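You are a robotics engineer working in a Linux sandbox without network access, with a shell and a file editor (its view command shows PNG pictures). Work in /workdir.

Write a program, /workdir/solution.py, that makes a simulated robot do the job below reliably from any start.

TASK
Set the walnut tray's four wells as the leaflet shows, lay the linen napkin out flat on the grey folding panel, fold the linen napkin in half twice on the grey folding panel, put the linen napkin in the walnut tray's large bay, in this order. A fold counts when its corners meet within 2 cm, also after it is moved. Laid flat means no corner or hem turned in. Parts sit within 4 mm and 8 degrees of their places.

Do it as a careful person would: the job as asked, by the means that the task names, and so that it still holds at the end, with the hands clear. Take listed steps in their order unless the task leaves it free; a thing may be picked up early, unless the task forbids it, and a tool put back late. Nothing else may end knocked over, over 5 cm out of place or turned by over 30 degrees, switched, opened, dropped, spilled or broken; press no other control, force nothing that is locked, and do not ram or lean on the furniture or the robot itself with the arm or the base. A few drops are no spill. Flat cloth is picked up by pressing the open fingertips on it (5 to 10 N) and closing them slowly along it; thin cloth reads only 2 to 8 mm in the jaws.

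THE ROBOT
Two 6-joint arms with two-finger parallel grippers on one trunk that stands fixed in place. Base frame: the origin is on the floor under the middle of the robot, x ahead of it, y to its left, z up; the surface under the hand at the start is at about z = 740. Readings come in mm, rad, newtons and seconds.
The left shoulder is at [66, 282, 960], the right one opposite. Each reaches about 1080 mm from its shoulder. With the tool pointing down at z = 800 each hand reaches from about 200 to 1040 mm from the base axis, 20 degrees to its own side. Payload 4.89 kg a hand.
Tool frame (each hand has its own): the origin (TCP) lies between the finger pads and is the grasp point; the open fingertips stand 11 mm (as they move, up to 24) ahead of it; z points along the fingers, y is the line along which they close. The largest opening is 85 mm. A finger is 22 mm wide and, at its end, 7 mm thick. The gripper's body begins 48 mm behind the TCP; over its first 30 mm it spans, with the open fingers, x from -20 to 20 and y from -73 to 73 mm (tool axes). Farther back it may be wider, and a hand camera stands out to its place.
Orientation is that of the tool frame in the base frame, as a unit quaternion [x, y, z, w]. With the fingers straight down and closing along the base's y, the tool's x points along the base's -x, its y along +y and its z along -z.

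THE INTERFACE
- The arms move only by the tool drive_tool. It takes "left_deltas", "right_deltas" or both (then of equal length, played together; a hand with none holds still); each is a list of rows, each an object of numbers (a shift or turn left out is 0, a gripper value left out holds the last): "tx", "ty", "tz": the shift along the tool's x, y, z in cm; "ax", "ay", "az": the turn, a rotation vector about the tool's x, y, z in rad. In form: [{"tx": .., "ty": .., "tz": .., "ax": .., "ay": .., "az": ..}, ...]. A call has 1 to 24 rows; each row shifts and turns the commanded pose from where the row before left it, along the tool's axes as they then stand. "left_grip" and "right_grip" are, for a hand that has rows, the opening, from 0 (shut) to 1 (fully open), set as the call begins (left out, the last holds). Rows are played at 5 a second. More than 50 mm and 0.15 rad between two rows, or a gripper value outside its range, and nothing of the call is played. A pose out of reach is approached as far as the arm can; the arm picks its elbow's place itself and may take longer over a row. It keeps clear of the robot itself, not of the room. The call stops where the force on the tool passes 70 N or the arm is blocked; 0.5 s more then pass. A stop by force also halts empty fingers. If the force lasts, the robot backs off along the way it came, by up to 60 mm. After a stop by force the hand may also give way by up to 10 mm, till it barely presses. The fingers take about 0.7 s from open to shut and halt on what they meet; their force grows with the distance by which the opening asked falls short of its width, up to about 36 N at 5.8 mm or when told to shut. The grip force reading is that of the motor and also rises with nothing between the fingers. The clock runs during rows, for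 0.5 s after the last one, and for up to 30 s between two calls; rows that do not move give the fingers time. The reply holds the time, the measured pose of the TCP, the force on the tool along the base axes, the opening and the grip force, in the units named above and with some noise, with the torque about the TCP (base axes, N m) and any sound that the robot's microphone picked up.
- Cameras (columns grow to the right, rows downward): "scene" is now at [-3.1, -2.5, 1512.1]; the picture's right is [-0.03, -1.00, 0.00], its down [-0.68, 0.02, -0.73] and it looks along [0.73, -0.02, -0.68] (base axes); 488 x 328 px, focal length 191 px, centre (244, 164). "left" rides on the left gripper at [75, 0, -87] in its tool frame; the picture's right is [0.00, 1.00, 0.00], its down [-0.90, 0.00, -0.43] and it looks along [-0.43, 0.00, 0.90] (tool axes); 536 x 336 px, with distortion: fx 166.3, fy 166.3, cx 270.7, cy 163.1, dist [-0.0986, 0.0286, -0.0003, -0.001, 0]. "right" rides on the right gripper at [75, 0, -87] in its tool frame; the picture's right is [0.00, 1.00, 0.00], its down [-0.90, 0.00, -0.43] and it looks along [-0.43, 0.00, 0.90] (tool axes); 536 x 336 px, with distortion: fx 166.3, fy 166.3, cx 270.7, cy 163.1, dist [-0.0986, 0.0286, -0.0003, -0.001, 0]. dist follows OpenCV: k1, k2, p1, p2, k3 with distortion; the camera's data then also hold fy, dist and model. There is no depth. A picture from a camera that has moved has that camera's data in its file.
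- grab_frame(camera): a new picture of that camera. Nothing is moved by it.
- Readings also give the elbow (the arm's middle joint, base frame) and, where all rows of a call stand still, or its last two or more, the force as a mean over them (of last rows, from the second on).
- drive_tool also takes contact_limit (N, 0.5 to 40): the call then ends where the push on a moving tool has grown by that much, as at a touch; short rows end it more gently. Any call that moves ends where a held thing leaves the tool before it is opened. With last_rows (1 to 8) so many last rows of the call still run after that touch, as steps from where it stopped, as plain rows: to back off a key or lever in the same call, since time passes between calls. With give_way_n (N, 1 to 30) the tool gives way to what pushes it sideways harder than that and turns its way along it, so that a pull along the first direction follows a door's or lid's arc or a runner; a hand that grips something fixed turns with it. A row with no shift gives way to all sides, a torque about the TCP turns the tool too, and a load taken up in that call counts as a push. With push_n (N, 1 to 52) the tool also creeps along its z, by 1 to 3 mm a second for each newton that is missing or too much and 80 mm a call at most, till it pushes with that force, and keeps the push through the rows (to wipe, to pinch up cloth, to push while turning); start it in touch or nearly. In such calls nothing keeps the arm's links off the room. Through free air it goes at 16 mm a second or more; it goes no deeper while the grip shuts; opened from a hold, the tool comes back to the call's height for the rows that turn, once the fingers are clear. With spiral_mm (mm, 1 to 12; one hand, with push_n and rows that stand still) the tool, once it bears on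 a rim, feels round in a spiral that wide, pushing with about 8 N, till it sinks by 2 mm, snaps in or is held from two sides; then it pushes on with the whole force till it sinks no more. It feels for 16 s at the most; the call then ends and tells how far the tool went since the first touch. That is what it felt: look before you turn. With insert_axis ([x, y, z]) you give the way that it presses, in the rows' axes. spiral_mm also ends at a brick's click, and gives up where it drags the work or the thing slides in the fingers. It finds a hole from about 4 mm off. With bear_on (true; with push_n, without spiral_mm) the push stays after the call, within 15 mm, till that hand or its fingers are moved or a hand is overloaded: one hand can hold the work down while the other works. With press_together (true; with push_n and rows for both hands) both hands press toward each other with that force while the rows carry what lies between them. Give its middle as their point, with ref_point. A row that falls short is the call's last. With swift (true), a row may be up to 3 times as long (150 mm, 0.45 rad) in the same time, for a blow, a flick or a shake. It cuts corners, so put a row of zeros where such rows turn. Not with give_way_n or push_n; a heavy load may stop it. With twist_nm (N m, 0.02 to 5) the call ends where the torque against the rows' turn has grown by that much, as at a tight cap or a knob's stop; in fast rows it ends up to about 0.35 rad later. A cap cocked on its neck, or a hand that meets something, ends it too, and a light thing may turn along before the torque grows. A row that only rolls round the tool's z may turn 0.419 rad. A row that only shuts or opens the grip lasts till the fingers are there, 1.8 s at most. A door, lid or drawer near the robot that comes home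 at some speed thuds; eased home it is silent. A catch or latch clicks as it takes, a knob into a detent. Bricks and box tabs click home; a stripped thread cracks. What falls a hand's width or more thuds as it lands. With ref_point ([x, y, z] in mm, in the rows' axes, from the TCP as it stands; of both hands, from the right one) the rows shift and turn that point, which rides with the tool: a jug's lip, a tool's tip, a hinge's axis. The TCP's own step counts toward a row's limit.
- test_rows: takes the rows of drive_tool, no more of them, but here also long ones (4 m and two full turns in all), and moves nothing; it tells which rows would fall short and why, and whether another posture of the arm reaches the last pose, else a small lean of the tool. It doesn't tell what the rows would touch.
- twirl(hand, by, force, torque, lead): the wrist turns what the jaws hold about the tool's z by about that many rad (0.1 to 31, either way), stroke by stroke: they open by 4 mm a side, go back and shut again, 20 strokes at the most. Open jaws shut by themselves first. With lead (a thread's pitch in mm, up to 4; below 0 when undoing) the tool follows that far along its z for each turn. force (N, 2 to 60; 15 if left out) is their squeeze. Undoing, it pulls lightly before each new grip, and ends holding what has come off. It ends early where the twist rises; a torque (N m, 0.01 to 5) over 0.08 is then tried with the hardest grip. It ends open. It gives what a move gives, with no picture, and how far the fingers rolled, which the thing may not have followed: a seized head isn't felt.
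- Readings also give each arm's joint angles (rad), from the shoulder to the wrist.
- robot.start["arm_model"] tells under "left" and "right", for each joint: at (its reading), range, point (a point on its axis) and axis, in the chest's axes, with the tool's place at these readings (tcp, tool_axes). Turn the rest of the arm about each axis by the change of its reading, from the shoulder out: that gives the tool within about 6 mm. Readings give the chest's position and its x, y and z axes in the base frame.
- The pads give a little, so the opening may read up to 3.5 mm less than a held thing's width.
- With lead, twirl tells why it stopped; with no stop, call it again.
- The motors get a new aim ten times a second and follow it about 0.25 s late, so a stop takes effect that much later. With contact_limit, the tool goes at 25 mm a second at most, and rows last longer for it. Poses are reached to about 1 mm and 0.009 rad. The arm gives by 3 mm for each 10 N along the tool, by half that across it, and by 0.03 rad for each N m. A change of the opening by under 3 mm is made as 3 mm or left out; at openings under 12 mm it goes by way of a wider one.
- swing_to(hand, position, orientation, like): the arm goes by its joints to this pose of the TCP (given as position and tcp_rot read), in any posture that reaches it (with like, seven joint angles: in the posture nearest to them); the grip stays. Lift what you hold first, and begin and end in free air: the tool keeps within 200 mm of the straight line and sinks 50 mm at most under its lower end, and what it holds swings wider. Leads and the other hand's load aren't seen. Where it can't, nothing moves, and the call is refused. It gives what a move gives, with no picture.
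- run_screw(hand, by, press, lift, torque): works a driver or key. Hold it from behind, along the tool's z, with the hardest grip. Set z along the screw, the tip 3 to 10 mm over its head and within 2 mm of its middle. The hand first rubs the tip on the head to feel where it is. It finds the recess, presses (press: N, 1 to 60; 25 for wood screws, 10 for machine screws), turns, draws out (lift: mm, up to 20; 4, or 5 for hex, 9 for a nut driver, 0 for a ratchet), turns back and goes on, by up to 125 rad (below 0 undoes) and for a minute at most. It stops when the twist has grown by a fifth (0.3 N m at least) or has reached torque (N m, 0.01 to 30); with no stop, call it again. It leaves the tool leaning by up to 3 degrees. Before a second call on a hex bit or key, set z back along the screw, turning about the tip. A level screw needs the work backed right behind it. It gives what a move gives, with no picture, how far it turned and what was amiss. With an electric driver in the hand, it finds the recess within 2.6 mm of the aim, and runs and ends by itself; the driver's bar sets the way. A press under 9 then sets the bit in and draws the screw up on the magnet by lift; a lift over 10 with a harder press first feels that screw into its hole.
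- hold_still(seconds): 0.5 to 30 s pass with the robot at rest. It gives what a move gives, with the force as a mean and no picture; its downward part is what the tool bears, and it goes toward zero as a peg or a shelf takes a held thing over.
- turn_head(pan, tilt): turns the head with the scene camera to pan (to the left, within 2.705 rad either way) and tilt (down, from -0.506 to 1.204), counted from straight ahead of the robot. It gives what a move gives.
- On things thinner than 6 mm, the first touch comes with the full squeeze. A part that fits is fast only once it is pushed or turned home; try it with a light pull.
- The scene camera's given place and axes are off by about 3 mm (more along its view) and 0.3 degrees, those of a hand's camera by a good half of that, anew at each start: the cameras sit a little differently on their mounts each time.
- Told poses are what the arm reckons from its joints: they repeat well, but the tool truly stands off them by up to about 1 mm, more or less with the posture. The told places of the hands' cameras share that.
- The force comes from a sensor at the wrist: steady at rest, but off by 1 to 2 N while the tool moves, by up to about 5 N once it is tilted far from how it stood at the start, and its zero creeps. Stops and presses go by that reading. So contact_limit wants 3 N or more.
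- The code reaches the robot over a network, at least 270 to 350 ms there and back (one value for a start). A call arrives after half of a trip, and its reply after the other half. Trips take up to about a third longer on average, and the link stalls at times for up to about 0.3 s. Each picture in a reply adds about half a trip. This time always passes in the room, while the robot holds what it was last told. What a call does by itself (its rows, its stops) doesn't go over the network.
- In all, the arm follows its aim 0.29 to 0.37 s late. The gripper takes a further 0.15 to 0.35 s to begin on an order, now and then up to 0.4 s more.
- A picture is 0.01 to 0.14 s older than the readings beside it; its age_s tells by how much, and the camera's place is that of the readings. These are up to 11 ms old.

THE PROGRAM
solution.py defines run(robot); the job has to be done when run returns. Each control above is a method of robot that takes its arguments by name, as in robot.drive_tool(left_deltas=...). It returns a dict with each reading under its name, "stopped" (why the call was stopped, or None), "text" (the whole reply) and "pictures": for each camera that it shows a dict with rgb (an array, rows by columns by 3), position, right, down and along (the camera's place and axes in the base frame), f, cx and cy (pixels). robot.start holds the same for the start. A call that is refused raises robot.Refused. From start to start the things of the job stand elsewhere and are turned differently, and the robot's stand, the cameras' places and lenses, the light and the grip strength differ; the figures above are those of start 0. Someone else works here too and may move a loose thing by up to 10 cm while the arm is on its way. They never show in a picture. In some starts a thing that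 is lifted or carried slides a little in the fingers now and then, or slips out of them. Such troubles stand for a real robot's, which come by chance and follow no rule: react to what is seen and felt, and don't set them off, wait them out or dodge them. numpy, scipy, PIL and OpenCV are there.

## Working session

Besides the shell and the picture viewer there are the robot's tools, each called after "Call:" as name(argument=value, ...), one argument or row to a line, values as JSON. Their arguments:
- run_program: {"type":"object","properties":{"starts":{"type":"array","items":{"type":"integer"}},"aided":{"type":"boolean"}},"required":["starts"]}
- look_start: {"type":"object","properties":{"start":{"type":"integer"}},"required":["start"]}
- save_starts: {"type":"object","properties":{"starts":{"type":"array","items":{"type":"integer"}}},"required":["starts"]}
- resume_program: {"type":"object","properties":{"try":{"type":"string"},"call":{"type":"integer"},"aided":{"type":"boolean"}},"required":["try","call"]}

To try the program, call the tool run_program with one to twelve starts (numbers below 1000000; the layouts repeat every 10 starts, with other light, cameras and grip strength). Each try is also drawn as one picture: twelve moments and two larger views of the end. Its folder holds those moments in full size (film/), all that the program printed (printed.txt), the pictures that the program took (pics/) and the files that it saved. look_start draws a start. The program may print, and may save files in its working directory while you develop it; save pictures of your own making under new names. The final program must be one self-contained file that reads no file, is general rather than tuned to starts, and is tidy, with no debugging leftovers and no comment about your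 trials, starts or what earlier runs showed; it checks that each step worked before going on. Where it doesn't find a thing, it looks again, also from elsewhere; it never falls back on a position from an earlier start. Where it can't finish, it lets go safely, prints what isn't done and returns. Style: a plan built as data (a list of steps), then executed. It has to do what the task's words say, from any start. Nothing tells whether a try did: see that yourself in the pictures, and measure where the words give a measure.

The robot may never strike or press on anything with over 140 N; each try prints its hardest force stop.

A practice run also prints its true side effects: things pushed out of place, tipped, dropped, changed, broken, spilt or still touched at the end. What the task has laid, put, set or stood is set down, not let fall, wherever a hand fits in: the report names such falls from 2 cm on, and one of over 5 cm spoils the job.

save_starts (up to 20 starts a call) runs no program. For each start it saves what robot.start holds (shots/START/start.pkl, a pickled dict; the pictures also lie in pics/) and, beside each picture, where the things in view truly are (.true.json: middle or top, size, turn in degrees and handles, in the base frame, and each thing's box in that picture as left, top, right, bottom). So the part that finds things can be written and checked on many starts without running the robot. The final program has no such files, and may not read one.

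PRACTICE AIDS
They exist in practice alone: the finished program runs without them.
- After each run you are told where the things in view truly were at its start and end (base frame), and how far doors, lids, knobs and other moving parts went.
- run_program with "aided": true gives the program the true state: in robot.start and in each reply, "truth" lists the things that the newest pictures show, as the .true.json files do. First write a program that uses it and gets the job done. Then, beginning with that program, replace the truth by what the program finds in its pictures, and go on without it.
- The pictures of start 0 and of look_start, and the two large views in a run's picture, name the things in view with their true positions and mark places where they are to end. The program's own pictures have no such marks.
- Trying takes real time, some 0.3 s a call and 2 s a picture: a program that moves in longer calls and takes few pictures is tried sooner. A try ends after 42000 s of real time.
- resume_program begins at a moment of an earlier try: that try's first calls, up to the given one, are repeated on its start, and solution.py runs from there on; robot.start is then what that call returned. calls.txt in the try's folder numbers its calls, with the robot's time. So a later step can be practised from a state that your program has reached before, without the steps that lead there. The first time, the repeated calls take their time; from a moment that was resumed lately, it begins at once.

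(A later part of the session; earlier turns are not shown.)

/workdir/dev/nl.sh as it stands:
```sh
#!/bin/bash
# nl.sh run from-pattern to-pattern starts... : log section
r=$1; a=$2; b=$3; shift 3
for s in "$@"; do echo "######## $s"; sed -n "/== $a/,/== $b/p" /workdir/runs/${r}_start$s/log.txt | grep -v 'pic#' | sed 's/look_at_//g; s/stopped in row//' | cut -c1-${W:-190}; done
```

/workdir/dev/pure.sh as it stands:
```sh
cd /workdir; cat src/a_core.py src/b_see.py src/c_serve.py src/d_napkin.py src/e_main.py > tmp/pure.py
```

```bash
cd /workdir && cat dev/aid.py dev/wrap.py; cat dev/tv.py; cat dev/napmock.py; ls runs | tail -15; nproc; free -g; df -h /workdir | tail -1
```

```text
# ---------------------------------------------------------------- dev helpers
import pickle,sys,traceback
SHOTS=[]; TRUTH={}; LOG=[]
def _take(T):
    T=T.get('things') if isinstance(T,dict) else T
    for t in T or []: TRUTH[t['name']]=t
def _picture(self,camera):
    r=self.robot.grab_frame(camera=camera); _take(r.get('truth'))
    f=sys._getframe(1); names=[]
    while f and len(names)<4: names.append(f.f_code.co_name); f=f.f_back
    tag=[n for n in names if n not in('view','look_down','<genexpr>','<listcomp>','<dictcomp>','w')][0]
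    SHOTS.append(dict(tag=tag,t=self.readings['clock'],cam=camera,pic=r['pictures'][camera],truth=dict(TRUTH),pose=tuple(self.pose(camera)) if camera!='scene' else None,err=self.mount_error.get(camera)))
    log(f'   pic#{len(SHOTS)-1}',camera,tag)
    return r['pictures'][camera]
Rig.picture=_picture
def fmt(x):
    if isinstance(x,Dessert): return x.name[:4]
    if isinstance(x,(float,np.floating)): return f'{x:.1f}'
    if isinstance(x,(tuple,list,np.ndarray)): return '('+' '.join(fmt(y) for y in x)+')' if len(x)<9 else '..'
    if isinstance(x,dict): return '{'+' '.join(f'{k}:{fmt(v)}' for k,v in x.items())+'}'
    return str(x) if isinstance(x,(str,int,bool,np.bool_,np.integer,type(None))) else ''
RIG=[]
def log(*a): LOG.append((f"{RIG[0].readings['clock']:.0f} " if RIG else '')+' '.join(fmt(x) for x in a))
_init=Rig.__init__
def _i(self,robot): _init(self,robot); RIG[:]=[self]; _take(robot.start.get('truth'))
Rig.__init__=_i
_play=Rig._play
def _p(self,rows,grip,how):
    s=_play(self,rows,grip,how)
    if s and not('contact_limit' in how and 'left the tool' not in s and 'block' not in s): log('   STOP',s[:90])
    return s
Rig._play=_p
def traced(*names):
    G=globals()
    for n in names:
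        def mk(f,n):
            def w(*a,**k):
                r=f(*a,**k); rd=RIG[0].readings
                log(n,*[x for x in a if isinstance(x,(str,Dessert))],'->',r,*([(rd['left_opening'],rd['left_gripper_force'],rd['right_opening'],rd['right_gripper_force'])] if n in('pick_up','pinch') else []))
                return r
            return w
        if n in G: G[n]=mk(G[n],n)
def dump():
    pickle.dump(SHOTS,open('shots.pkl','wb')); open('log.txt','w').write('\n'.join(LOG)+'\n')
def layout():
    return {92:0,-48:1,147:2,-165:3,103:4,164:5,-95:6,-41:7,109:8,113:9}[int(round(TRUTH['walnut tray']['yaw']))]
def top(v,x0,x1,y0,y1,z=740,res=1.):
    X,Y=np.meshgrid(np.arange(x1,x0,-res),np.arange(y1,y0,-res),indexing='ij')
    uv=v.pixels(np.stack([X,Y,X*0+z],-1)).astype(np.float32)
    return cv2.remap(v.rgb,uv[...,0],uv[...,1],cv2.INTER_CUBIC).clip(0,255).astype(np.uint8)

traced('sight','pick_up','set_down','offset_from_well','tray_aside','best_rim_hold','mount_error','find_tray','pinch')
_ts=Table.tray_stands
def _t(self,view):
    r=_ts(self,view); t=self.tray.fitted(view); log('tray_stands',r,round(gap(t,self.tray),1),f'{t.outline_fit(view,3.):.2f}'); return r
Table.tray_stands=_t
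_carry=carry
def carry(table,held,*a,**k):
    r=_carry(table,held,*a,**k); log('carry',r is not None,table.rig.opening(held.hand),table.rig.squeeze(held.hand)); return r
_run=run
def run(robot):
    try: _run(robot)
    except Exception: print(traceback.format_exc()[-500:])
    finally: dump()
"""tv.py run start:tag:idx,idx ... [-c cols] [-s scale] [--raw]: top views of logged napkin looks -> tmp/a.png"""
import sys,pickle,argparse; sys.path[:0]=['/workdir/tmp','/workdir/dev']
from pure import *; from mont import mont
a=argparse.ArgumentParser(); a.add_argument('run'); a.add_argument('what',nargs='+'); a.add_argument('-c',type=int,default=4); a.add_argument('-s',type=float,default=.9); a.add_argument('--half',type=float,default=215); a.add_argument('--raw',action='store_true'); a=a.parse_args()
ims=[]; cache={}
for w in a.what:
    st,tag,idx=w.split(':'); S=cache.setdefault(st,None) or pickle.load(open(f'/workdir/runs/{a.run}_start{st}/shots.pkl','rb')); cache[st]=S
    L=[s for s in S if tag in s['tag']]
    for i in (range(len(L)) if idx=='*' else [int(x) for x in idx.split(',')]):
        if i>=len(L): continue
        s=L[i]; v=View(s['pic'],s['pose'][1]@s['err'])
        if a.raw: im=np.ascontiguousarray(s['pic']['rgb'][::-1,::-1,::-1])
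        else:
            K=np.array(s['truth']['linen napkin']['own_corners'])[:,:2] if 'linen napkin' in s['truth'] else None
            c=np.array(s['truth']['linen napkin']['centre'][:2]) if K is not None else v.origin[:2]+(80,0); h=a.half; r=h/215
            X,Y=np.meshgrid(np.arange(c[0]+h,c[0]-h,-r),np.arange(c[1]+h,c[1]-h,-r),indexing='ij'); uv=v.pixels(np.stack([X,Y,X*0+743],-1)).astype(np.float32)
            im=np.ascontiguousarray(cv2.remap(v.rgb,uv[...,0],uv[...,1],cv2.INTER_CUBIC).clip(0,255).astype(np.uint8)[...,::-1])
            for k,p in enumerate(K if K is not None else []): cv2.circle(im,(int((c[1]+h-p[1])/r),int((c[0]+h-p[0])/r)),3,[(0,0,255),(0,255,0),(255,0,0),(255,255,255)][k],-1)
        cv2.putText(im,f'{st} {tag} {i}',(5,18),0,.6,(0,255,0),2); ims.append(im)
mont(ims,'/workdir/tmp/a.png',a.c,a.s)
"""reach check of the napkin stage with a scripted napkin"""
import sys; sys.path[:0]=['/workdir/tmp','/workdir/dev']
import pure as P, mock, numpy as np, cv2
def poly(K,about=0.):
    K=np.array(K,float); lo=K.min(0)-20; hi=K.max(0)+20
    ch=P.Chart.__new__(P.Chart); ch.cell=1.; ch.xy=np.stack(np.meshgrid(np.arange(lo[0],hi[0]),np.arange(lo[1],hi[1]),indexing='ij'),-1)
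    m=np.zeros(ch.xy.shape[:2],np.uint8); cv2.fillPoly(m,[np.round(K-lo)[:,::-1].astype(np.int32)],1); return P.Cloth(ch,m>0,about)
def rect(x0,x1,y0,y1,sh=0): return np.array([[x1,y0-sh],[x0,y0],[x0,y1],[x1,y1-sh]],float)
for n in [int(a) for a in sys.argv[1:]] or range(10):
    m=mock.Mock(n,vars(P)); rig=P.Rig(m); t=P.Table(rig); T={x['name']:x for x in m.T}
    tr=T['walnut tray']; t.tray=t.tray_at_first=P.Tray(*tr['centre'][:2],tr['yaw']); c=np.array(T['grey folding panel']['top'][:2]); t.panel=(c-210,c+210)
    t.tray=P.tray_aside(t); K0=np.array(T['linen napkin']['own_corners'])[:,:2]; t.cloth=K0
    y=P.napkin_middle(t); cr=min(max(-10,P.tray_reach(t)+255),t.panel[1][1]-20); ys=min(cr-72,t.panel[1][1]-125)
    K1=np.array([[983,105],[891,-66],[826,273],[989,355.]]); K2=np.array([[957,-106],[879,-234],[787,51],[957,142.]])+(0,y+75)
    bay=t.tray.place(P.Tray.BAY_MIDDLE); f=lambda dx:np.array([[547+dx,ys],[657+dx,ys+110],[767+dx,ys],[657+dx,ys-110]])
    seq=[K0,K1,K2,rect(630,936,y-153,y+153,13),rect(630,936,y-153,y+153,13),rect(630,936,y-153,y+153),rect(630,942,cr-146,cr+8),rect(567,730,cr-146,cr+8),rect(563,730,cr-146,cr+8),rect(627,784,cr-150,cr+6),f(5),f(0),t.tray.place(rect(-80,80,-42,118))]
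    def look(table,hand,xy,z,box=None,about=0.,level=0):
        if hand==P.RIGHT: rig.rest(P.LEFT)
        rig.look_down(hand,np.array(xy),z); c=poly(seq.pop(0),about); table.cloth=c.outline[::16]; return c
    P.look_at_napkin=look; P.find_edge=lambda v:580.; P.Table.tray_stands=lambda s,v:True
    leans=[]; ll=P.__dict__.setdefault('_ll',P.least_lean)
    def least(*a):
        r=ll(*a); leans.append(f'{a[0][0]}{r}'); return r
    P.least_lean=least
    print('L',n,'tray',np.round(t.tray),'corner',t.tray.corners()[np.argmax(t.tray.corners()[:,1])].round(),'y',round(y),'crease',round(cr),'left',t.panel[1][1])
    for step in (P.lay_out,P.fold_once,P.fold_again,P.put_in_bay):
        try: step(t)
        except P.Trouble as e: print('  TROUBLE',step.__name__,e)
        if n in(0,7): print('   ',step.__name__,round(m.t),*leans); leans.clear()
    bp=P.bay_path(t.tray); print('    go',round(P.wrapped(P.heading(bp[-1].at-bp[1].at))), 'rel',round(P.wrapped(P.heading(bp[-1].at-bp[1].at)-t.tray.turn)),'start lean',round(np.degrees(np.arccos(-bp[0].axes[2,2]))))
035_start614
035_start620
035_start624
035_start630
035_start634
036_start640
036_start641
036_start642
036_start643
036_start644
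036_start645
036_start646
036_start647
036_start648
036_start649
2
               total        used        free      shared  buff/cache   available
Mem:               3           0           3           0           0           3
Swap:              0           0           0
/dev/vda        252G  3.2G   78G   4% /
```

```bash
cd /workdir && W=200 dev/nl.sh 036 "fold the napkin in half$" "zzz" 640 642 643 644
```

```text
######## 640
539 == fold the napkin in half
555 pinch -> True (2.4 5.1 2.4 4.5)
580 panel fold_once tips [[937,-155],[631,-156],[627,-2],[938,-4]] cor [[937,-158],[627,-161],[627,-1],[938,-3]] sides [306,154,311,151] blunt [3,7,1,1] skew 3.3
580       T[[939,-158,744],[629,-157,748],[628,-157,744],[941,-152,741]] open 0.50 top 17 d[310,4,313,7,311,312]
580 CHECK is_halved True
580 == fold the napkin in half again
582 find_edge -> 580.5 (85.2 84.9)
598    STOP  3 (left hand): the held thing left the tool; the commanded pose is now the 
607 overhang hem_over_edge tips [[729,-161],[569,-158],[566,-2],[729,-4]] cor [[729,-161],[568,-160],[564,0],[729,-2]] sides [160,157,163,157] blunt [1,3,3,2] skew 5.4
607       T[[876,-164,744],[566,-157,746],[565,-157,742],[878,-157,741]] open 0.50 top 16 d[310,4,313,8,311,312]
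630 overhang hem_over_edge tips [[729,-162],[567,-157],[566,-2],[729,-4]] cor [[729,-162],[564,-160],[566,1],[729,-4]] sides [162,155,163,157] blunt [0,3,3,1] skew 5.3
630       T[[874,-165,744],[563,-157,744],[562,-157,740],[876,-159,741]] open 0.50 top 14 d[311,4,314,7,312,313]
641 scoop -> True (2.1 2.1)
641       T[[874,-165,744],[558,-155,752],[564,-156,750],[876,-159,741]] open 0.50 top 12 d[316,6,312,7,310,318]
647 far_corner -> (775.8 -165.7) (2.1 2.1)
647       T[[774,-165,744],[678,-156,846],[677,-157,843],[776,-159,741]] open 0.28 top 106 d[140,3,142,7,139,144]
664 pack fold_again tips [[780,-161],[629,-170],[624,-9],[773,-9]] cor [[779,-162],[627,-170],[623,-12],[776,-7]] sides [151,161,149,152] blunt [2,2,4,4] skew 1.3
664       T[[778,-165,742],[781,-163,749],[774,-164,746],[780,-159,741]] open 0.26 top 19 d[8,8,9,6,6,9]
664 CHECK is_quartered True
664 == put the napkin in the large bay
694 overhang corners_over_edge tips [[547,-94],[649,22],[766,-89],[656,-199]] cor [[545,-92],[651,24],[765,-86],[659,-202]] sides [154,161,156,151] blunt [3,3,4,4] skew -2.1
694       T[[547,-89,734],[545,-93,740],[550,-86,739],[551,-95,730]] open 0.26 top 18 d[7,9,13,8,7,12]
705 scoop -> True (85.2 3.3)
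705       T[[548,-89,754],[547,-94,756],[550,-86,755],[551,-95,753]] open 0.26 top 18 d[5,9,9,7,4,5]
714 tray_stands True 1.8 0.28
731 put_in_bay w tips [[840,-355],[842,-507],[691,-517],[681,-363]] cor [[838,-353],[846,-510],[687,-517],[680,-361]] sides [152,151,154,159] blunt [3,5,4,3] skew 3.9
731       T[[688,-514,749],[691,-514,757],[688,-506,752],[693,-517,748]] open 0.26 top 24 d[9,10,13,6,9,10]
731 lies_in_bay -> True (85.2 85.2)
731 CHECK is_quartered True
######## 642
436 == fold the napkin in half
453 pinch -> True (2.8 10.1 2.0 23.0)
476 panel fold_once tips [[936,-156],[627,-154],[627,-1],[937,-4]] cor [[935,-155],[625,-159],[625,0],[937,-3]] sides [309,153,310,152] blunt [1,5,2,1] skew 1.0
476       T[[934,-158,750],[626,-154,746],[626,-155,745],[940,-152,741]] open 0.50 top 12 d[308,1,314,12,308,314]
476 CHECK is_halved True
476 == fold the napkin in half again
478 find_edge -> 580.6 (85.3 85.3)
502 overhang hem_over_edge tips [[729,-156],[566,-152],[567,0],[729,-1]] cor [[730,-157],[564,-156],[566,3],[730,-1]] sides [164,153,163,154] blunt [2,4,3,0] skew 2.7
502       T[[874,-160,750],[565,-153,744],[565,-155,744],[880,-155,741]] open 0.50 top 11 d[309,2,315,12,309,315]
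513 scoop -> True (2.0 2.0)
513       T[[874,-160,750],[563,-152,751],[567,-155,749],[880,-155,741]] open 0.50 top 11 d[311,5,313,12,307,317]
519 far_corner -> (777.6 -160.3) (2.0 2.0)
519       T[[774,-160,750],[677,-153,843],[676,-156,841],[780,-155,741]] open 0.29 top 103 d[135,4,144,12,134,145]
536 pack fold_again tips [[775,-157],[628,-161],[626,-2],[776,-5]] cor [[777,-157],[625,-161],[625,-5],[777,-3]] sides [147,159,150,152] blunt [2,3,3,2] skew 0.2
536       T[[776,-161,745],[777,-158,750],[771,-161,747],[780,-155,741]] open 0.25 top 19 d[6,7,12,8,5,10]
536 CHECK is_quartered True
536 == put the napkin in the large bay
566 overhang corners_over_edge tips [[550,-111],[657,-3],[766,-116],[655,-220]] cor [[548,-111],[655,1],[764,-111],[657,-225]] sides [152,157,152,151] blunt [2,4,5,6] skew -1.0
566       T[[548,-109,738],[548,-112,743],[552,-105,741],[553,-116,726]] open 0.25 top 19 d[6,8,19,15,6,18]
576 scoop -> True (85.3 3.2)
576       T[[550,-109,754],[550,-113,755],[552,-105,754],[565,-116,748]] open 0.26 top 19 d[4,8,18,18,4,17]
587 tray_stands True 1.3 0.30
603 put_in_bay w tips [[797,-450],[954,-483],[935,-590],[770,-600]] cor [[795,-446],[948,-478],[934,-598],[765,-617]] sides [160,109,166,152] blunt [4,7,8,17] skew -21.8
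603       T[[769,-599,759],[775,-600,761],[770,-592,757],[781,-598,747]] open 0.24 top 42 d[6,10,16,17,7,15]
603 lies_in_bay -> True (85.3 85.3)
603 CHECK is_quartered True
######## 643
554 == fold the napkin in half
570 pinch -> True (3.6 3.2 2.3 5.8)
594 panel fold_once tips [[936,-122],[626,-123],[626,32],[941,28]] cor [[935,-124],[625,-127],[625,32],[940,32]] sides [310,155,315,150] blunt [2,4,1,4] skew -2.9
594       T[[936,-121,748],[628,-114,754],[625,-122,744],[939,-117,743]] open 0.50 top 17 d[308,13,314,7,311,311]
594 CHECK is_halved True
594 == fold the napkin in half again
597 find_edge -> 580.1 (85.1 85.1)
623 overhang hem_over_edge tips [[729,-123],[568,-122],[566,33],[729,33]] cor [[729,-124],[567,-124],[566,34],[729,34]] sides [161,155,162,156] blunt [1,3,1,0] skew 1.4
623       T[[877,-121,748],[567,-114,753],[565,-122,743],[880,-117,743]] open 0.50 top 16 d[310,13,315,7,312,313]
640    STOP  3 (left hand): the held thing left the tool; the commanded pose is now the 
648 overhang hem_over_edge tips [[729,-122],[566,-121],[565,32],[729,33]] cor [[729,-125],[565,-123],[564,33],[729,34]] sides [163,154,164,156] blunt [2,2,2,1] skew 0.5
648       T[[874,-121,748],[565,-113,753],[563,-122,742],[877,-117,743]] open 0.51 top 15 d[309,14,314,7,311,312]
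659 scoop -> True (2.0 2.0)
659       T[[874,-121,748],[564,-118,750],[565,-122,749],[877,-117,743]] open 0.50 top 10 d[310,4,312,7,309,313]
666 far_corner -> (776.5 -117.6) (2.0 2.0)
666       T[[774,-118,748],[676,-119,840],[677,-122,842],[777,-114,743]] open 0.29 top 102 d[134,4,141,7,135,140]
684 pack fold_again tips [[772,-118],[624,-122],[625,39],[774,32]] cor [[773,-119],[623,-120],[623,36],[778,38]] sides [148,160,149,151] blunt [1,2,4,7] skew -0.1
684       T[[775,-118,744],[775,-114,745],[773,-117,750],[777,-114,743]] open 0.26 top 16 d[4,6,9,5,6,3]
684 CHECK is_quartered True
684 == put the napkin in the large bay
714 overhang corners_over_edge tips [[548,-44],[647,69],[765,-42],[653,-150]] cor [[546,-44],[648,70],[763,-39],[657,-158]] sides [150,162,156,149] blunt [2,2,4,9] skew -2.1
714       T[[546,-43,735],[550,-47,736],[548,-43,743],[551,-47,726]] open 0.26 top 14 d[6,8,18,11,8,10]
725 scoop -> True (84.8 3.3)
725       T[[548,-43,754],[550,-45,754],[549,-42,755],[556,-41,751]] open 0.26 top 15 d[3,3,8,9,2,8]
735 tray_stands True 2.8 0.30
752 put_in_bay w tips [[687,-410],[843,-367],[874,-518],[730,-558]] cor [[685,-409],[839,-365],[883,-518],[727,-561]] sides [161,154,150,154] blunt [2,4,8,4] skew -5.2
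752       T[[728,-555,752],[732,-551,752],[729,-549,755],[730,-557,753]] open 0.26 top 23 d[6,5,8,3,7,6]
752 lies_in_bay -> True (84.8 85.1)
752 CHECK is_quartered True
######## 644
854 == fold the napkin in half
871 pinch -> True (2.3 5.4 2.9 2.7)
896 panel fold_once tips [[940,-157],[628,-158],[627,-3],[942,-6]] cor [[939,-157],[628,-161],[628,-2],[939,-2]] sides [312,155,314,151] blunt [1,3,1,5] skew 0.3
896       T[[940,-157,749],[629,-157,748],[631,-157,745],[943,-149,742]] open 0.51 top 13 d[311,4,312,11,309,314]
896 CHECK is_halved True
896 == fold the napkin in half again
898 find_edge -> 579.8 (84.8 85.2)
922 overhang hem_over_edge tips [[728,-160],[564,-157],[566,0],[728,-4]] cor [[729,-159],[565,-159],[566,0],[729,-2]] sides [164,157,163,156] blunt [1,2,1,2] skew 3.2
922       T[[876,-163,748],[565,-157,747],[567,-157,745],[879,-154,742]] open 0.50 top 12 d[311,3,312,11,309,314]
938    STOP  3 (left hand): the held thing left the tool; the commanded pose is now the 
947 overhang hem_over_edge tips [[728,-159],[564,-159],[563,-2],[728,-3]] cor [[729,-160],[564,-160],[564,0],[729,-2]] sides [164,157,165,156] blunt [1,1,2,1] skew 2.1
947       T[[874,-162,748],[563,-157,746],[566,-157,744],[877,-154,742]] open 0.50 top 12 d[311,4,311,10,308,314]
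958 scoop -> True (2.0 2.0)
958       T[[874,-162,748],[562,-156,751],[567,-157,749],[877,-154,742]] open 0.50 top 11 d[312,5,310,10,307,315]
964 far_corner -> (776.0 -160.2) (2.0 2.0)
964       T[[774,-160,748],[676,-157,842],[675,-158,840],[777,-152,742]] open 0.29 top 102 d[136,2,142,10,135,142]
982 pack fold_again tips [[774,-159],[626,-163],[623,-3],[773,-6]] cor [[774,-158],[623,-162],[622,-5],[776,-3]] sides [148,160,150,153] blunt [0,3,3,5] skew 2.5
982       T[[776,-160,744],[776,-157,750],[770,-159,748],[777,-152,743]] open 0.26 top 17 d[7,7,11,8,7,9]
982 CHECK is_quartered True
982 == put the napkin in the large bay
1009 overhang corners_over_edge tips [[548,-86],[650,27],[765,-82],[662,-190]] cor [[546,-84],[652,29],[765,-80],[657,-195]] sides [152,158,149,154] blunt [3,3,2,7] skew -0.3
1009       T[[547,-82,739],[548,-85,744],[551,-79,743],[553,-89,733]] open 0.26 top 16 d[6,7,14,11,6,13]
1019 scoop -> True (85.2 3.2)
1019       T[[549,-82,754],[549,-86,754],[552,-79,754],[553,-89,752]] open 0.26 top 16 d[4,8,10,8,4,5]
1029 tray_stands True 0.9 0.26
1044 put_in_bay w tips [[841,-351],[874,-495],[720,-535],[686,-387]] cor [[838,-348],[874,-502],[720,-539],[685,-385]] sides [148,159,152,158] blunt [3,7,4,3] skew 4.4
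1044       T[[720,-535,753],[724,-533,757],[719,-526,754],[728,-537,750]] open 0.26 top 23 d[6,9,15,9,9,9]
1044 lies_in_bay -> True (85.2 85.2)
1044 CHECK is_quartered True
```

```bash
cd /workdir && for s in 646 647 649; do echo "## $s"; sed -n '/== fold the napkin in half$/,$p' runs/036_start$s/log.txt | grep -v 'pic#' | grep -A1 -E 'panel|pack|put_in_bay|scoop|CHECK.*False' | grep -v '^--' | sed 's/look_at_//g' | cut -c1-200; done; echo; W=120 dev/nl.sh 036 "look over" "lay the" 644 | grep -v carry | head -90
```

```text
## 646
504 panel fold_once tips [[944,-156],[632,-155],[629,-1],[943,-4]] cor [[942,-158],[630,-159],[630,1],[944,-2]] sides [312,154,314,153] blunt [3,4,2,2] skew 5.1
504       T[[942,-158,749],[632,-156,748],[631,-154,745],[942,-151,741]] open 0.51 top 13 d[310,4,311,11,311,310]
542 scoop -> True (2.0 2.0)
542       T[[878,-158,749],[565,-155,749],[568,-154,748],[878,-151,741]] open 0.50 top 12 d[313,3,310,11,310,313]
566 pack fold_again tips [[782,-156],[632,-159],[631,-1],[780,-3]] cor [[781,-156],[630,-159],[630,-3],[784,-1]] sides [150,158,149,153] blunt [1,2,2,4] skew 1.1
566       T[[784,-157,747],[783,-155,748],[779,-154,748],[783,-150,741]] open 0.26 top 14 d[2,4,9,9,6,9]
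608 scoop -> True (85.0 2.7)
608       T[[548,-117,755],[549,-119,755],[553,-115,754],[554,-121,752]] open 0.26 top 15 d[2,6,6,8,5,6]
635 put_in_bay w tips [[805,-548],[823,-414],[984,-420],[955,-572]] cor [[804,-550],[823,-406],[979,-413],[961,-576]] sides [135,161,155,152] blunt [2,8,8,8] skew 14.4
635       T[[803,-547,752],[807,-546,754],[809,-540,753],[808,-549,748]] open 0.25 top 32 d[5,6,10,7,9,7]
## 647
555 panel fold_once tips [[940,-160],[629,-158],[629,-5],[943,-10]] cor [[940,-161],[627,-164],[630,-5],[940,-5]] sides [311,153,314,150] blunt [1,6,1,5] skew -0.1
555       T[[943,-160,743],[629,-157,746],[628,-153,744],[941,-154,742]] open 0.50 top 15 d[314,5,313,6,315,312]
595 scoop -> True (2.1 2.1)
595       T[[879,-159,743],[567,-159,750],[566,-155,750],[878,-153,742]] open 0.50 top 12 d[312,4,312,6,313,311]
618 pack fold_again tips [[774,-159],[627,-155],[632,4],[780,-5]] cor [[775,-158],[624,-154],[630,2],[784,-3]] sides [147,159,148,154] blunt [1,3,2,4] skew 1.0
618       T[[778,-160,743],[776,-156,746],[775,-153,748],[777,-154,742]] open 0.26 top 18 d[5,4,6,6,9,5]
661 scoop -> True (84.7 3.2)
661       T[[549,-117,755],[553,-119,754],[555,-119,754],[554,-121,752]] open 0.26 top 17 d[5,2,3,7,6,3]
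690 put_in_bay w tips [[829,-550],[744,-423],[882,-358],[946,-507]] cor [[828,-556],[736,-424],[886,-355],[948,-502]] sides [153,153,162,125] blunt [6,8,5,5] skew -19.8
690       T[[742,-422,750],[749,-425,755],[753,-424,755],[744,-426,749]] open 0.24 top 47 d[9,4,11,5,12,8]
## 649
582 panel fold_once tips [[937,-155],[628,-154],[630,-5],[941,-4]] cor [[939,-158],[623,-159],[628,-2],[939,1]] sides [309,149,311,150] blunt [3,7,4,5] skew -5.7
582       T[[939,-156,745],[627,-152,751],[623,-148,747],[936,-150,743]] open 0.50 top 14 d[312,7,313,7,316,309]
619 scoop -> True (2.0 1.6)
619       T[[880,-149,745],[568,-151,748],[565,-147,749],[877,-143,743]] open 0.50 top 12 d[312,5,312,7,315,309]
642 pack fold_again tips [[777,-150],[630,-148],[633,12],[785,1]] cor [[783,-150],[627,-147],[631,10],[783,8]] sides [147,160,152,151] blunt [6,3,2,7] skew 1.3
642       T[[779,-151,747],[776,-142,756],[779,-137,757],[778,-145,743]] open 0.26 top 18 d[13,6,16,7,17,13]
704 scoop -> True (85.2 2.9)
704       T[[550,-70,754],[553,-75,753],[556,-80,753],[556,-72,751]] open 0.26 top 17 d[6,6,8,7,12,5]
733 put_in_bay w tips [[833,-396],[895,-546],[750,-599],[693,-455]] cor [[836,-395],[895,-543],[751,-606],[691,-454]] sides [162,154,154,151] blunt [3,3,8,2] skew -2.4
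733       T[[692,-456,754],[694,-461,754],[698,-468,757],[694,-459,750]] open 0.27 top 24 d[5,9,12,5,14,4]

######## 644
0 == look over the table
8 find_tray -> (829.7 -429.5 102.7)
18 mount_error -> (-0.1 2.4 -3.2)
18 == make room on the panel
18 tray_aside -> (830.7 -427.8 102.3)
18 == espresso tumbler into the first well
22 sight left espr -> ((787.3 310.6) 745.0 False)
32 pick_up left espr -> (left espr 43.5 30.0 0.0) (55.2 16.3 85.2 0.2)
44 set_down -> 0.5
52 sight right espr -> ((741.9 -52.1) 740.0 False)
61 pick_up right espr -> (right espr 45.0 -77.7 12) (85.2 0.1 54.0 18.4)
66 tray_stands False 6.9 0.23
81 set_down -> -5.3
86 find_tray -> (829.9 -428.0 102.7)
95 sight right espr -> ((740.1 -49.2) 740.0 False)
106 pick_up right espr -> (right espr 45.6 -77.7 12) (85.2 0.1 54.0 19.3)
111 tray_stands False 6.6 0.23
126 set_down -> -5.5
130 find_tray -> (830.0 -428.3 102.7)
138 sight right espr -> ((739.9 -51.2) 740.0 False)
149 pick_up right espr -> (right espr 45.9 -77.7 12) (85.2 0.1 54.0 19.2)
154 tray_stands False 6.6 0.24
168 set_down -> 0.0
172 find_tray -> (830.1 -428.3 102.7)
181 sight right espr -> ((740.2 -52.9) 740.0 False)
191 pick_up right espr -> (right espr 45.8 -77.7 12) (85.2 0.0 54.0 19.4)
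197 tray_stands False 7.1 0.24
212 set_down -> 0.1
216 find_tray -> (829.9 -428.3 102.7)
224 sight right espr -> ((739.9 -51.4) 740.0 False)
234 pick_up right espr -> (right espr 45.9 -77.7 12) (85.2 0.0 54.0 19.4)
239 tray_stands False 6.6 0.24
254 set_down -> 0.0
258 find_tray -> (829.8 -428.4 102.6)
266 sight right espr -> ((740.3 -52.2) 740.0 False)
277 pick_up right espr -> (right espr 45.1 -77.8 12) (85.2 0.1 54.0 19.8)
282 tray_stands False 6.8 0.24
296 set_down -> 0.0
300 find_tray -> (829.8 -428.4 102.7)
307 sight right espr -> ((740.6 -52.2) 740.0 False)
317 pick_up right espr -> (right espr 45.4 -77.7 12) (85.2 0.1 54.0 18.9)
322 tray_stands False 7.2 0.24
337 set_down -> 0.2
341 find_tray -> (829.8 -428.0 102.7)
348 sight right espr -> ((740.4 -52.4) 740.0 False)
358 pick_up right espr -> (right espr 45.9 -77.7 12) (85.2 0.0 54.0 18.9)
363 tray_stands False 6.5 0.24
377 set_down -> 0.0
381 find_tray -> (829.8 -428.3 102.7)
390 sight right espr -> ((734.0 -106.6) 740.0 False)
400 pick_up right espr -> (right espr 46.2 -77.7 12) (85.2 0.1 54.3 15.5)
404 tray_stands True 6.0 0.24
416 set_down -> -0.1
417 tray_stands True 0.9 0.28
417 offset_from_well espr -> 0.3
417 == mousse glass into the second well
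423 sight right mous -> ((644.7 136.6) 744.2 False)
434 pick_up right mous -> (right mous 39.5 -77.6 0) (85.2 0.0 45.2 15.3)
441 tray_stands True 4.4 0.36
452 set_down -> -0.9
454 tray_stands True 0.7 0.27
454 offset_from_well mous -> 2.0
454 == fluted cake into the third well
457 sight left flut -> ((794.4 220.5) 745.0 False)
470 pick_up left flut -> (left flut 31.5 0.0 0.0) (39.3 1.5 85.2 0.0)
482 set_down -> 0.0
491 sight right flut -> ((740.6 -52.0) 740.0 False)
510    STOP  1 (right hand): the held thing left the tool; the commanded pose is now the
519 pick_up right flut -> (right flut 31.7 -77.3 0) (85.2 0.2 38.0 1.3)
523 tray_stands True 1.5 0.37
534 set_down -> 1.2
536 tray_stands True 0.7 0.35
536 offset_from_well flut -> 2.3
536 == pistachio macaron into the fourth well
542 sight right pist -> ((641.9 223.1) 745.0 False)
576 pick_up right pist -> (right pist 28.7 -77.6 0) (85.2 0.1 43.6 1.6)
583 tray_stands True 2.8 0.39
594 set_down -> 0.3
595 tray_stands True 0.4 0.33
595 offset_from_well pist -> 1.1
595 == raspberry macaron onto the pistachio one
599 sight left rasp -> ((722.0 408.8) 740.2 False)
633 pick_up left rasp -> (left rasp 28.0 0.0 0.0) (43.2 2.4 85.2 0.0)
651 set_down -> 0.3
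660 sight right rasp -> ((741.6 -51.5) 740.0 False)
677 pick_up right rasp -> (right rasp 28.4 -77.2 0) (84.8 0.0 43.9 1.4)
680 tray_stands True 2.1 0.41
691 set_down -> 0.0
692 tray_stands True 0.2 0.33
```

```bash
cd /workdir && dev/pure.sh; python3 dev/tv.py 036 640:put_in_bay:1 642:put_in_bay:1 643:put_in_bay:1 644:put_in_bay:1 646:put_in_bay:1 647:put_in_bay:1 649:put_in_bay:1 -c 4 -s 0.9
```

```text
Traceback (most recent call last):
  File "/workdir/dev/tv.py", line 7, in <module>
    st,tag,idx=w.split(':'); S=cache.setdefault(st,None) or pickle.load(open(f'/workdir/runs/{a.run}_start{st}/shots.pkl','rb')); cache[st]=S
                                                                        ~~~~^^^^^^^^^^^^^^^^^^^^^^^^^^^^^^^^^^^^^^^^^^^^^^^^^^^
FileNotFoundError: [Errno 2] No such file or directory: '/workdir/runs/036_start644/shots.pkl'
```

View /workdir/tmp/a.png

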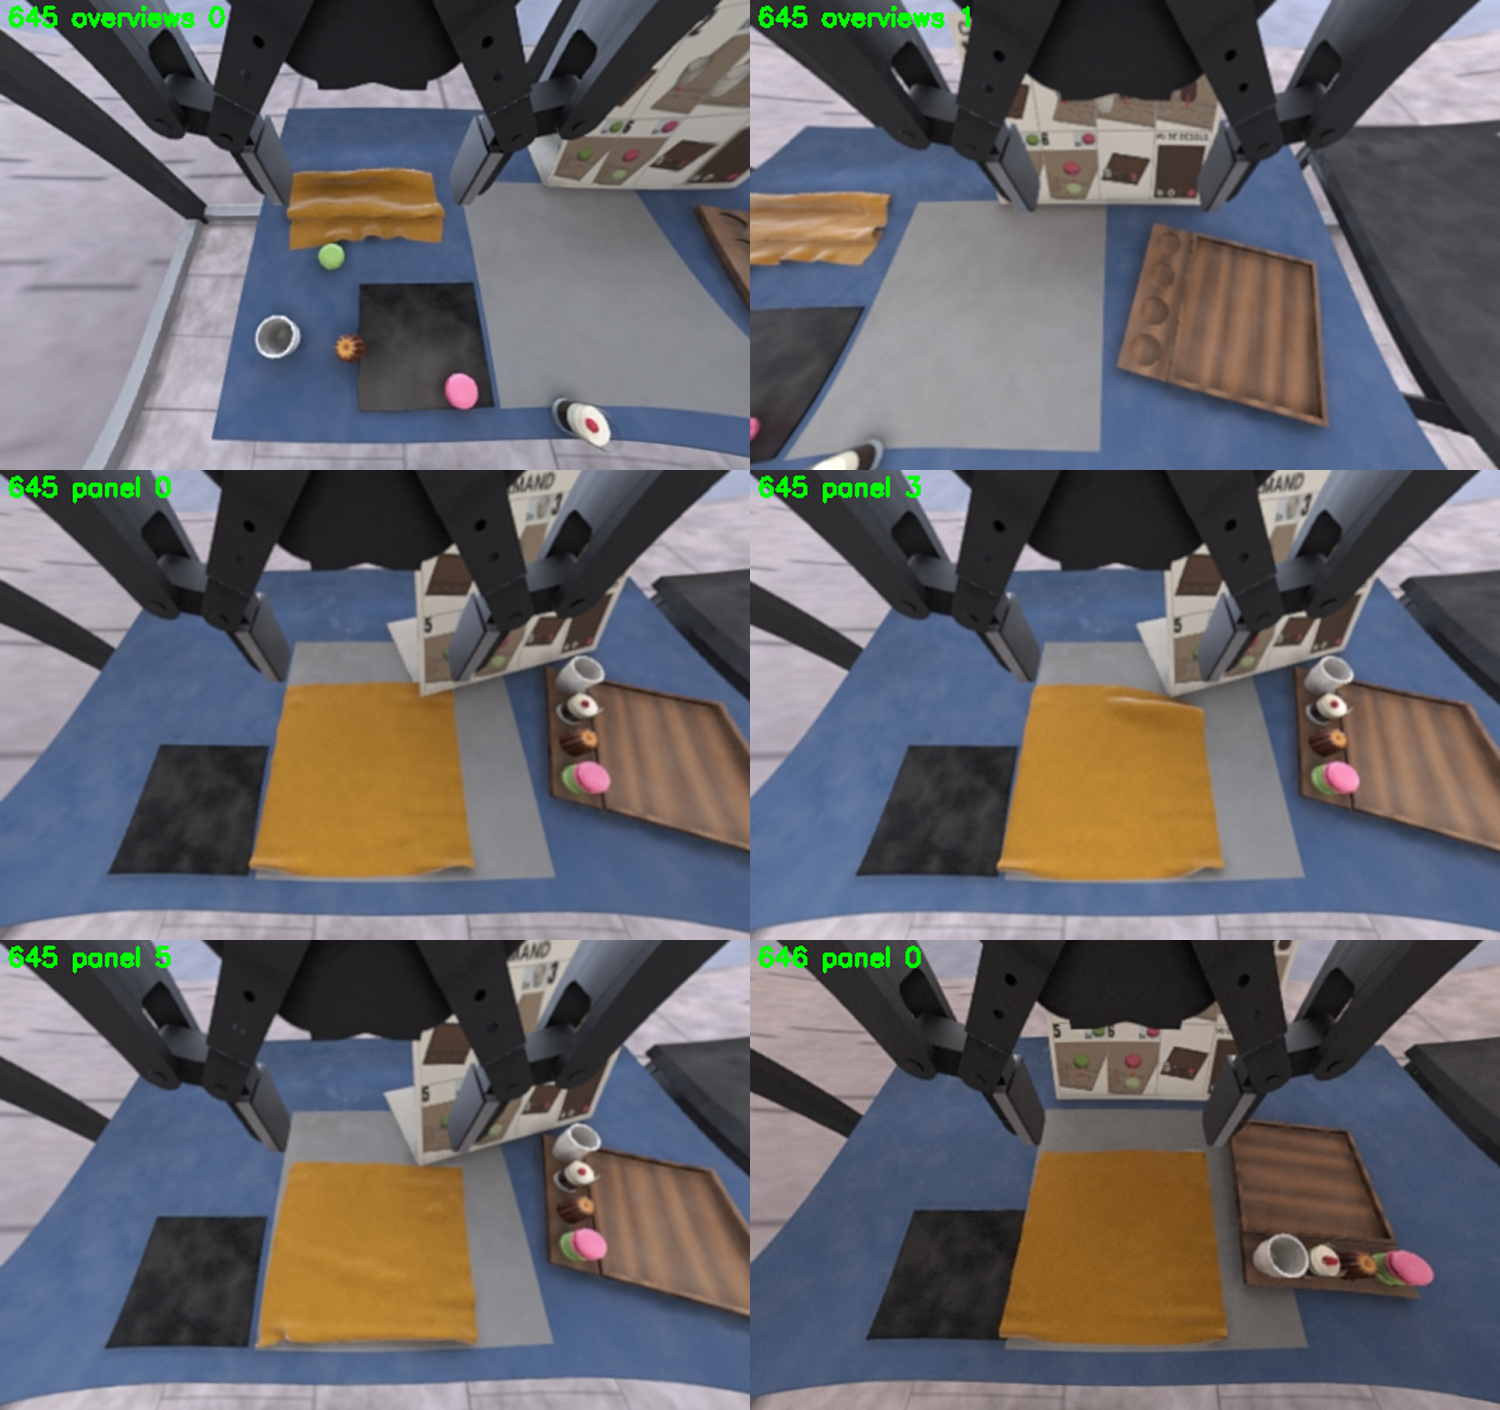

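```bash
cd /workdir && ls -la runs/036_start64[04]/ ; python3 dev/tv.py 036 640:put_in_bay:1 642:put_in_bay:1 643:put_in_bay:1 646:put_in_bay:1 647:put_in_bay:1 649:put_in_bay:1 -c 3 -s 1.0
```

```text
runs/036_start640/:
total 30364
drwxr-xr-x   2 agent agent     4096 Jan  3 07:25 .
drwxr-xr-x 192 agent agent     4096 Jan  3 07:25 ..
-rw-r--r--   1 agent agent     8433 Jan  1  1970 calls.txt
-rw-r--r--   1 agent agent  1665029 Jan  1  1970 film.png
-rw-r--r--   1 agent agent     8443 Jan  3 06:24 log.txt
-rw-r--r--   1 agent agent       20 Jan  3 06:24 printed.txt
-rw-r--r--   1 agent agent 29307439 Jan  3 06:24 shots.pkl
-rw-r--r--   1 agent agent    74947 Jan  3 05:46 solution.py

runs/036_start644/:
total 1696
drwxr-xr-x   2 agent agent    4096 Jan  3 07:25 .
drwxr-xr-x 192 agent agent    4096 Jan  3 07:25 ..
-rw-r--r--   1 agent agent   12137 Jan  1  1970 calls.txt
-rw-r--r--   1 agent agent 1621108 Jan  1  1970 film.png
-rw-r--r--   1 agent agent   11555 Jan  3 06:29 log.txt
-rw-r--r--   1 agent agent      20 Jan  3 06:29 printed.txt
-rw-r--r--   1 agent agent   74947 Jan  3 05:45 solution.py
```

View /workdir/tmp/a.png

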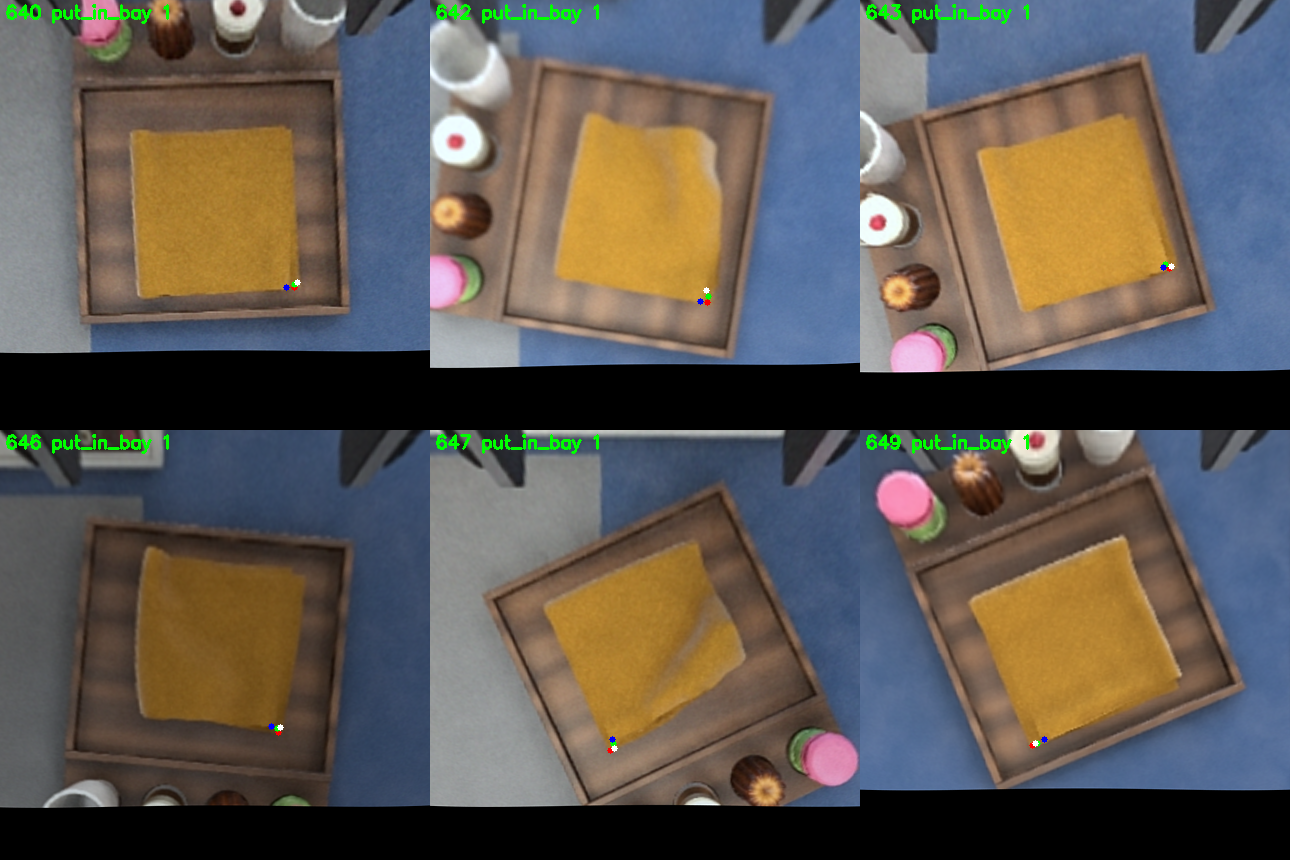

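```bash
cd /workdir && grep -h 'tray_stands' runs/0{19,20,21,36}*/log.txt | awk '{print $3, int($4+0.5)}' | sort -k1,1 -k2,2n | uniq -c | awk '{printf "%s:%s×%s ", $2,$3,$1}'; echo; W=175 dev/nl.sh 036 "lay the" "fold the" 640 642 643 646 | grep -v 'lies_flat\|=='
```

```text
False:7×8 False:10×1 False:11×1 False:20×1 True:0×56 True:1×92 True:2×41 True:3×12 True:4×6 True:5×2 True:6×2 
######## 640
411 near_hem take_right_corner hem [[874,249],[992,508]]
411       T[[986,214,741],[872,244,742],[1000,499,777],[1082,463,741]] open 0.45 top 39 d[118,287,97,267,288,303]
433 near_hem take_right_corner hem [[885,-67],[825,228]]
433       T[[984,60,741],[887,-72,742],[826,233,741],[988,314,741]] open 0.66 top 28 d[164,311,181,254,234,399]
448 pinch -> True (84.9 0.0 2.1 29.8)
454 near_hem take_left_corner hem [[926,-232],[813,57]]
454       T[[973,-113,741],[897,-239,749],[813,59,741],[979,141,741]] open 0.64 top 27 d[147,310,185,254,235,389]
467 pinch -> True (2.1 29.4 2.1 30.0)
498 panel lay_out tips [[935,-226],[639,-222],[639,92],[932,78]] cor [[939,-225],[633,-221],[625,89],[933,83]] sides [296,314,293,304] blunt [4,6,14,5] skew 14.9
498       T[[938,-228,744],[640,-219,743],[636,91,741],[936,79,741]] open 0.95 top 16 d[298,310,300,307,439,420]
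518 panel lay_out tips [[935,-226],[639,-220],[630,90],[932,77]] cor [[938,-226],[631,-221],[624,90],[933,83]] sides [296,310,302,303] blunt [3,8,6,6] skew 22.2
518       T[[938,-228,744],[650,-218,741],[629,91,741],[936,79,741]] open 0.96 top 12 d[288,310,307,307,444,412]
539 panel lay_out tips [[934,-221],[637,-227],[632,89],[939,83]] cor [[933,-220],[630,-225],[629,88],[940,90]] sides [297,317,307,304] blunt [2,8,3,7] skew 0.5
539       T[[936,-224,744],[642,-223,741],[631,91,741],[943,84,741]] open 0.98 top 13 d[294,314,312,308,438,430]
######## 642
323 near_hem take_right_corner hem [[856,76],[878,347]]
323       T[[986,64,741],[855,73,743],[875,351,741],[1062,333,741]] open 0.47 top 44 d[131,279,188,280,308,332]
340 pinch -> True (85.3 0.1 2.0 22.6)
349 near_hem take_left_corner hem [[845,-244],[799,-21]]
349       T[[964,-208,741],[873,-305,750],[796,-18,741],[961,54,741]] open 0.63 top 24 d[133,297,180,262,254,370]
363 pinch -> True (2.0 23.0 2.0 23.0)
394 panel lay_out tips [[915,-310],[630,-292],[629,18],[925,-9]] cor [[916,-308],[622,-294],[620,17],[924,-4]] sides [286,310,297,301] blunt [2,8,9,5] skew 26.6
394       T[[914,-312,749],[628,-290,746],[626,19,741],[930,-9,741]] open 0.94 top 18 d[287,309,305,304,439,413]
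414 panel lay_out tips [[915,-310],[621,-286],[624,17],[925,-10]] cor [[917,-309],[621,-294],[620,17],[924,-5]] sides [295,303,302,300] blunt [3,8,4,6] skew 26.4
414       T[[914,-312,749],[615,-287,741],[621,19,741],[930,-9,741]] open 0.95 top 10 d[300,306,310,304,442,420]
436 panel lay_out tips [[917,-307],[616,-291],[631,13],[935,-3]] cor [[917,-303],[613,-296],[629,10],[935,2]] sides [301,304,304,305] blunt [4,6,3,5] skew -1.1
436       T[[916,-308,749],[612,-294,741],[629,17,741],[940,-1,741]] open 0.96 top 9 d[304,311,312,308,434,440]
######## 643
439 near_hem take_right_corner hem [[853,165],[998,413]]
439       T[[973,112,741],[855,163,742],[1002,404,778],[1095,357,741]] open 0.44 top 42 d[129,285,111,274,296,309]
456 pinch -> True (85.1 0.1 2.0 23.8)
465 near_hem take_left_corner hem [[860,-187],[774,53]]
465       T[[983,-63,741],[874,-222,750],[771,63,741],[927,148,741]] open 0.53 top 43 d[193,303,178,218,247,374]
481 pinch -> True (2.0 24.1 2.0 23.8)
512 panel lay_out tips [[928,-205],[632,-207],[630,108],[923,96]] cor [[932,-205],[636,-208],[631,106],[926,100]] sides [296,315,293,301] blunt [4,4,3,5] skew 11.8
512       T[[928,-204,747],[633,-203,743],[626,109,741],[928,100,741]] open 0.93 top 15 d[295,312,302,304,435,423]
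532 panel lay_out tips [[927,-205],[631,-209],[621,105],[922,96]] cor [[932,-204],[638,-208],[620,106],[926,99]] sides [296,314,301,301] blunt [5,7,2,5] skew 13.8
532       T[[928,-204,747],[630,-194,741],[619,108,741],[928,100,741]] open 0.95 top 13 d[298,302,309,304,439,419]
554 panel lay_out tips [[927,-206],[628,-212],[620,102],[927,98]] cor [[930,-206],[635,-211],[619,103],[929,103]] sides [299,314,307,304] blunt [3,7,1,5] skew 4.4
554       T[[928,-206,747],[627,-198,741],[618,106,741],[932,102,741]] open 0.96 top 13 d[301,304,314,308,440,428]
######## 646
348 near_hem take_right_corner hem [[896,55],[936,328]]
348       T[[1025,38,741],[896,54,742],[937,335,741],[1088,306,742]] open 0.47 top 47 d[130,284,154,275,310,317]
364 pinch -> True (85.0 0.0 1.6 42.7)
373 near_hem take_left_corner hem [[878,-242],[809,-34]]
373       T[[990,-153,741],[914,-313,752],[808,-27,741],[964,66,741]] open 0.65 top 29 d[177,305,182,221,221,382]
388 pinch -> True (2.0 43.5 1.6 43.0)
421 panel lay_out tips [[933,-306],[636,-294],[637,19],[933,-3]] cor [[936,-306],[628,-294],[631,21],[933,0]] sides [297,313,297,303] blunt [3,8,6,4] skew 23.8
421       T[[933,-307,747],[632,-294,745],[635,17,747],[935,0,741]] open 0.96 top 15 d[301,311,301,307,440,422]
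441 panel lay_out tips [[932,-306],[628,-292],[635,18],[933,-4]] cor [[938,-306],[627,-295],[631,20],[932,0]] sides [304,309,299,302] blunt [6,4,5,4] skew 19.8
441       T[[933,-307,747],[627,-294,742],[634,17,747],[935,-1,741]] open 0.97 top 12 d[306,311,302,306,441,425]
465 panel lay_out tips [[932,-306],[625,-296],[635,16],[941,1]] cor [[933,-304],[622,-299],[632,17],[942,5]] sides [307,312,306,307] blunt [3,4,3,4] skew 4.6
465       T[[933,-306,747],[623,-299,741],[634,15,747],[943,4,741]] open 0.98 top 11 d[310,314,309,310,439,441]
```

```bash
cd /workdir && python3 dev/tv.py 036 640:hem:0,1,2 641:hem:0,1 642:hem:0,1,2 645:hem:0,1 646:hem:0,1,2 647:hem:0,1,2 648:hem:0,1 649:hem:0,1,2 -c 6 -s 0.6 --half 290
```

```text
(no output)
```

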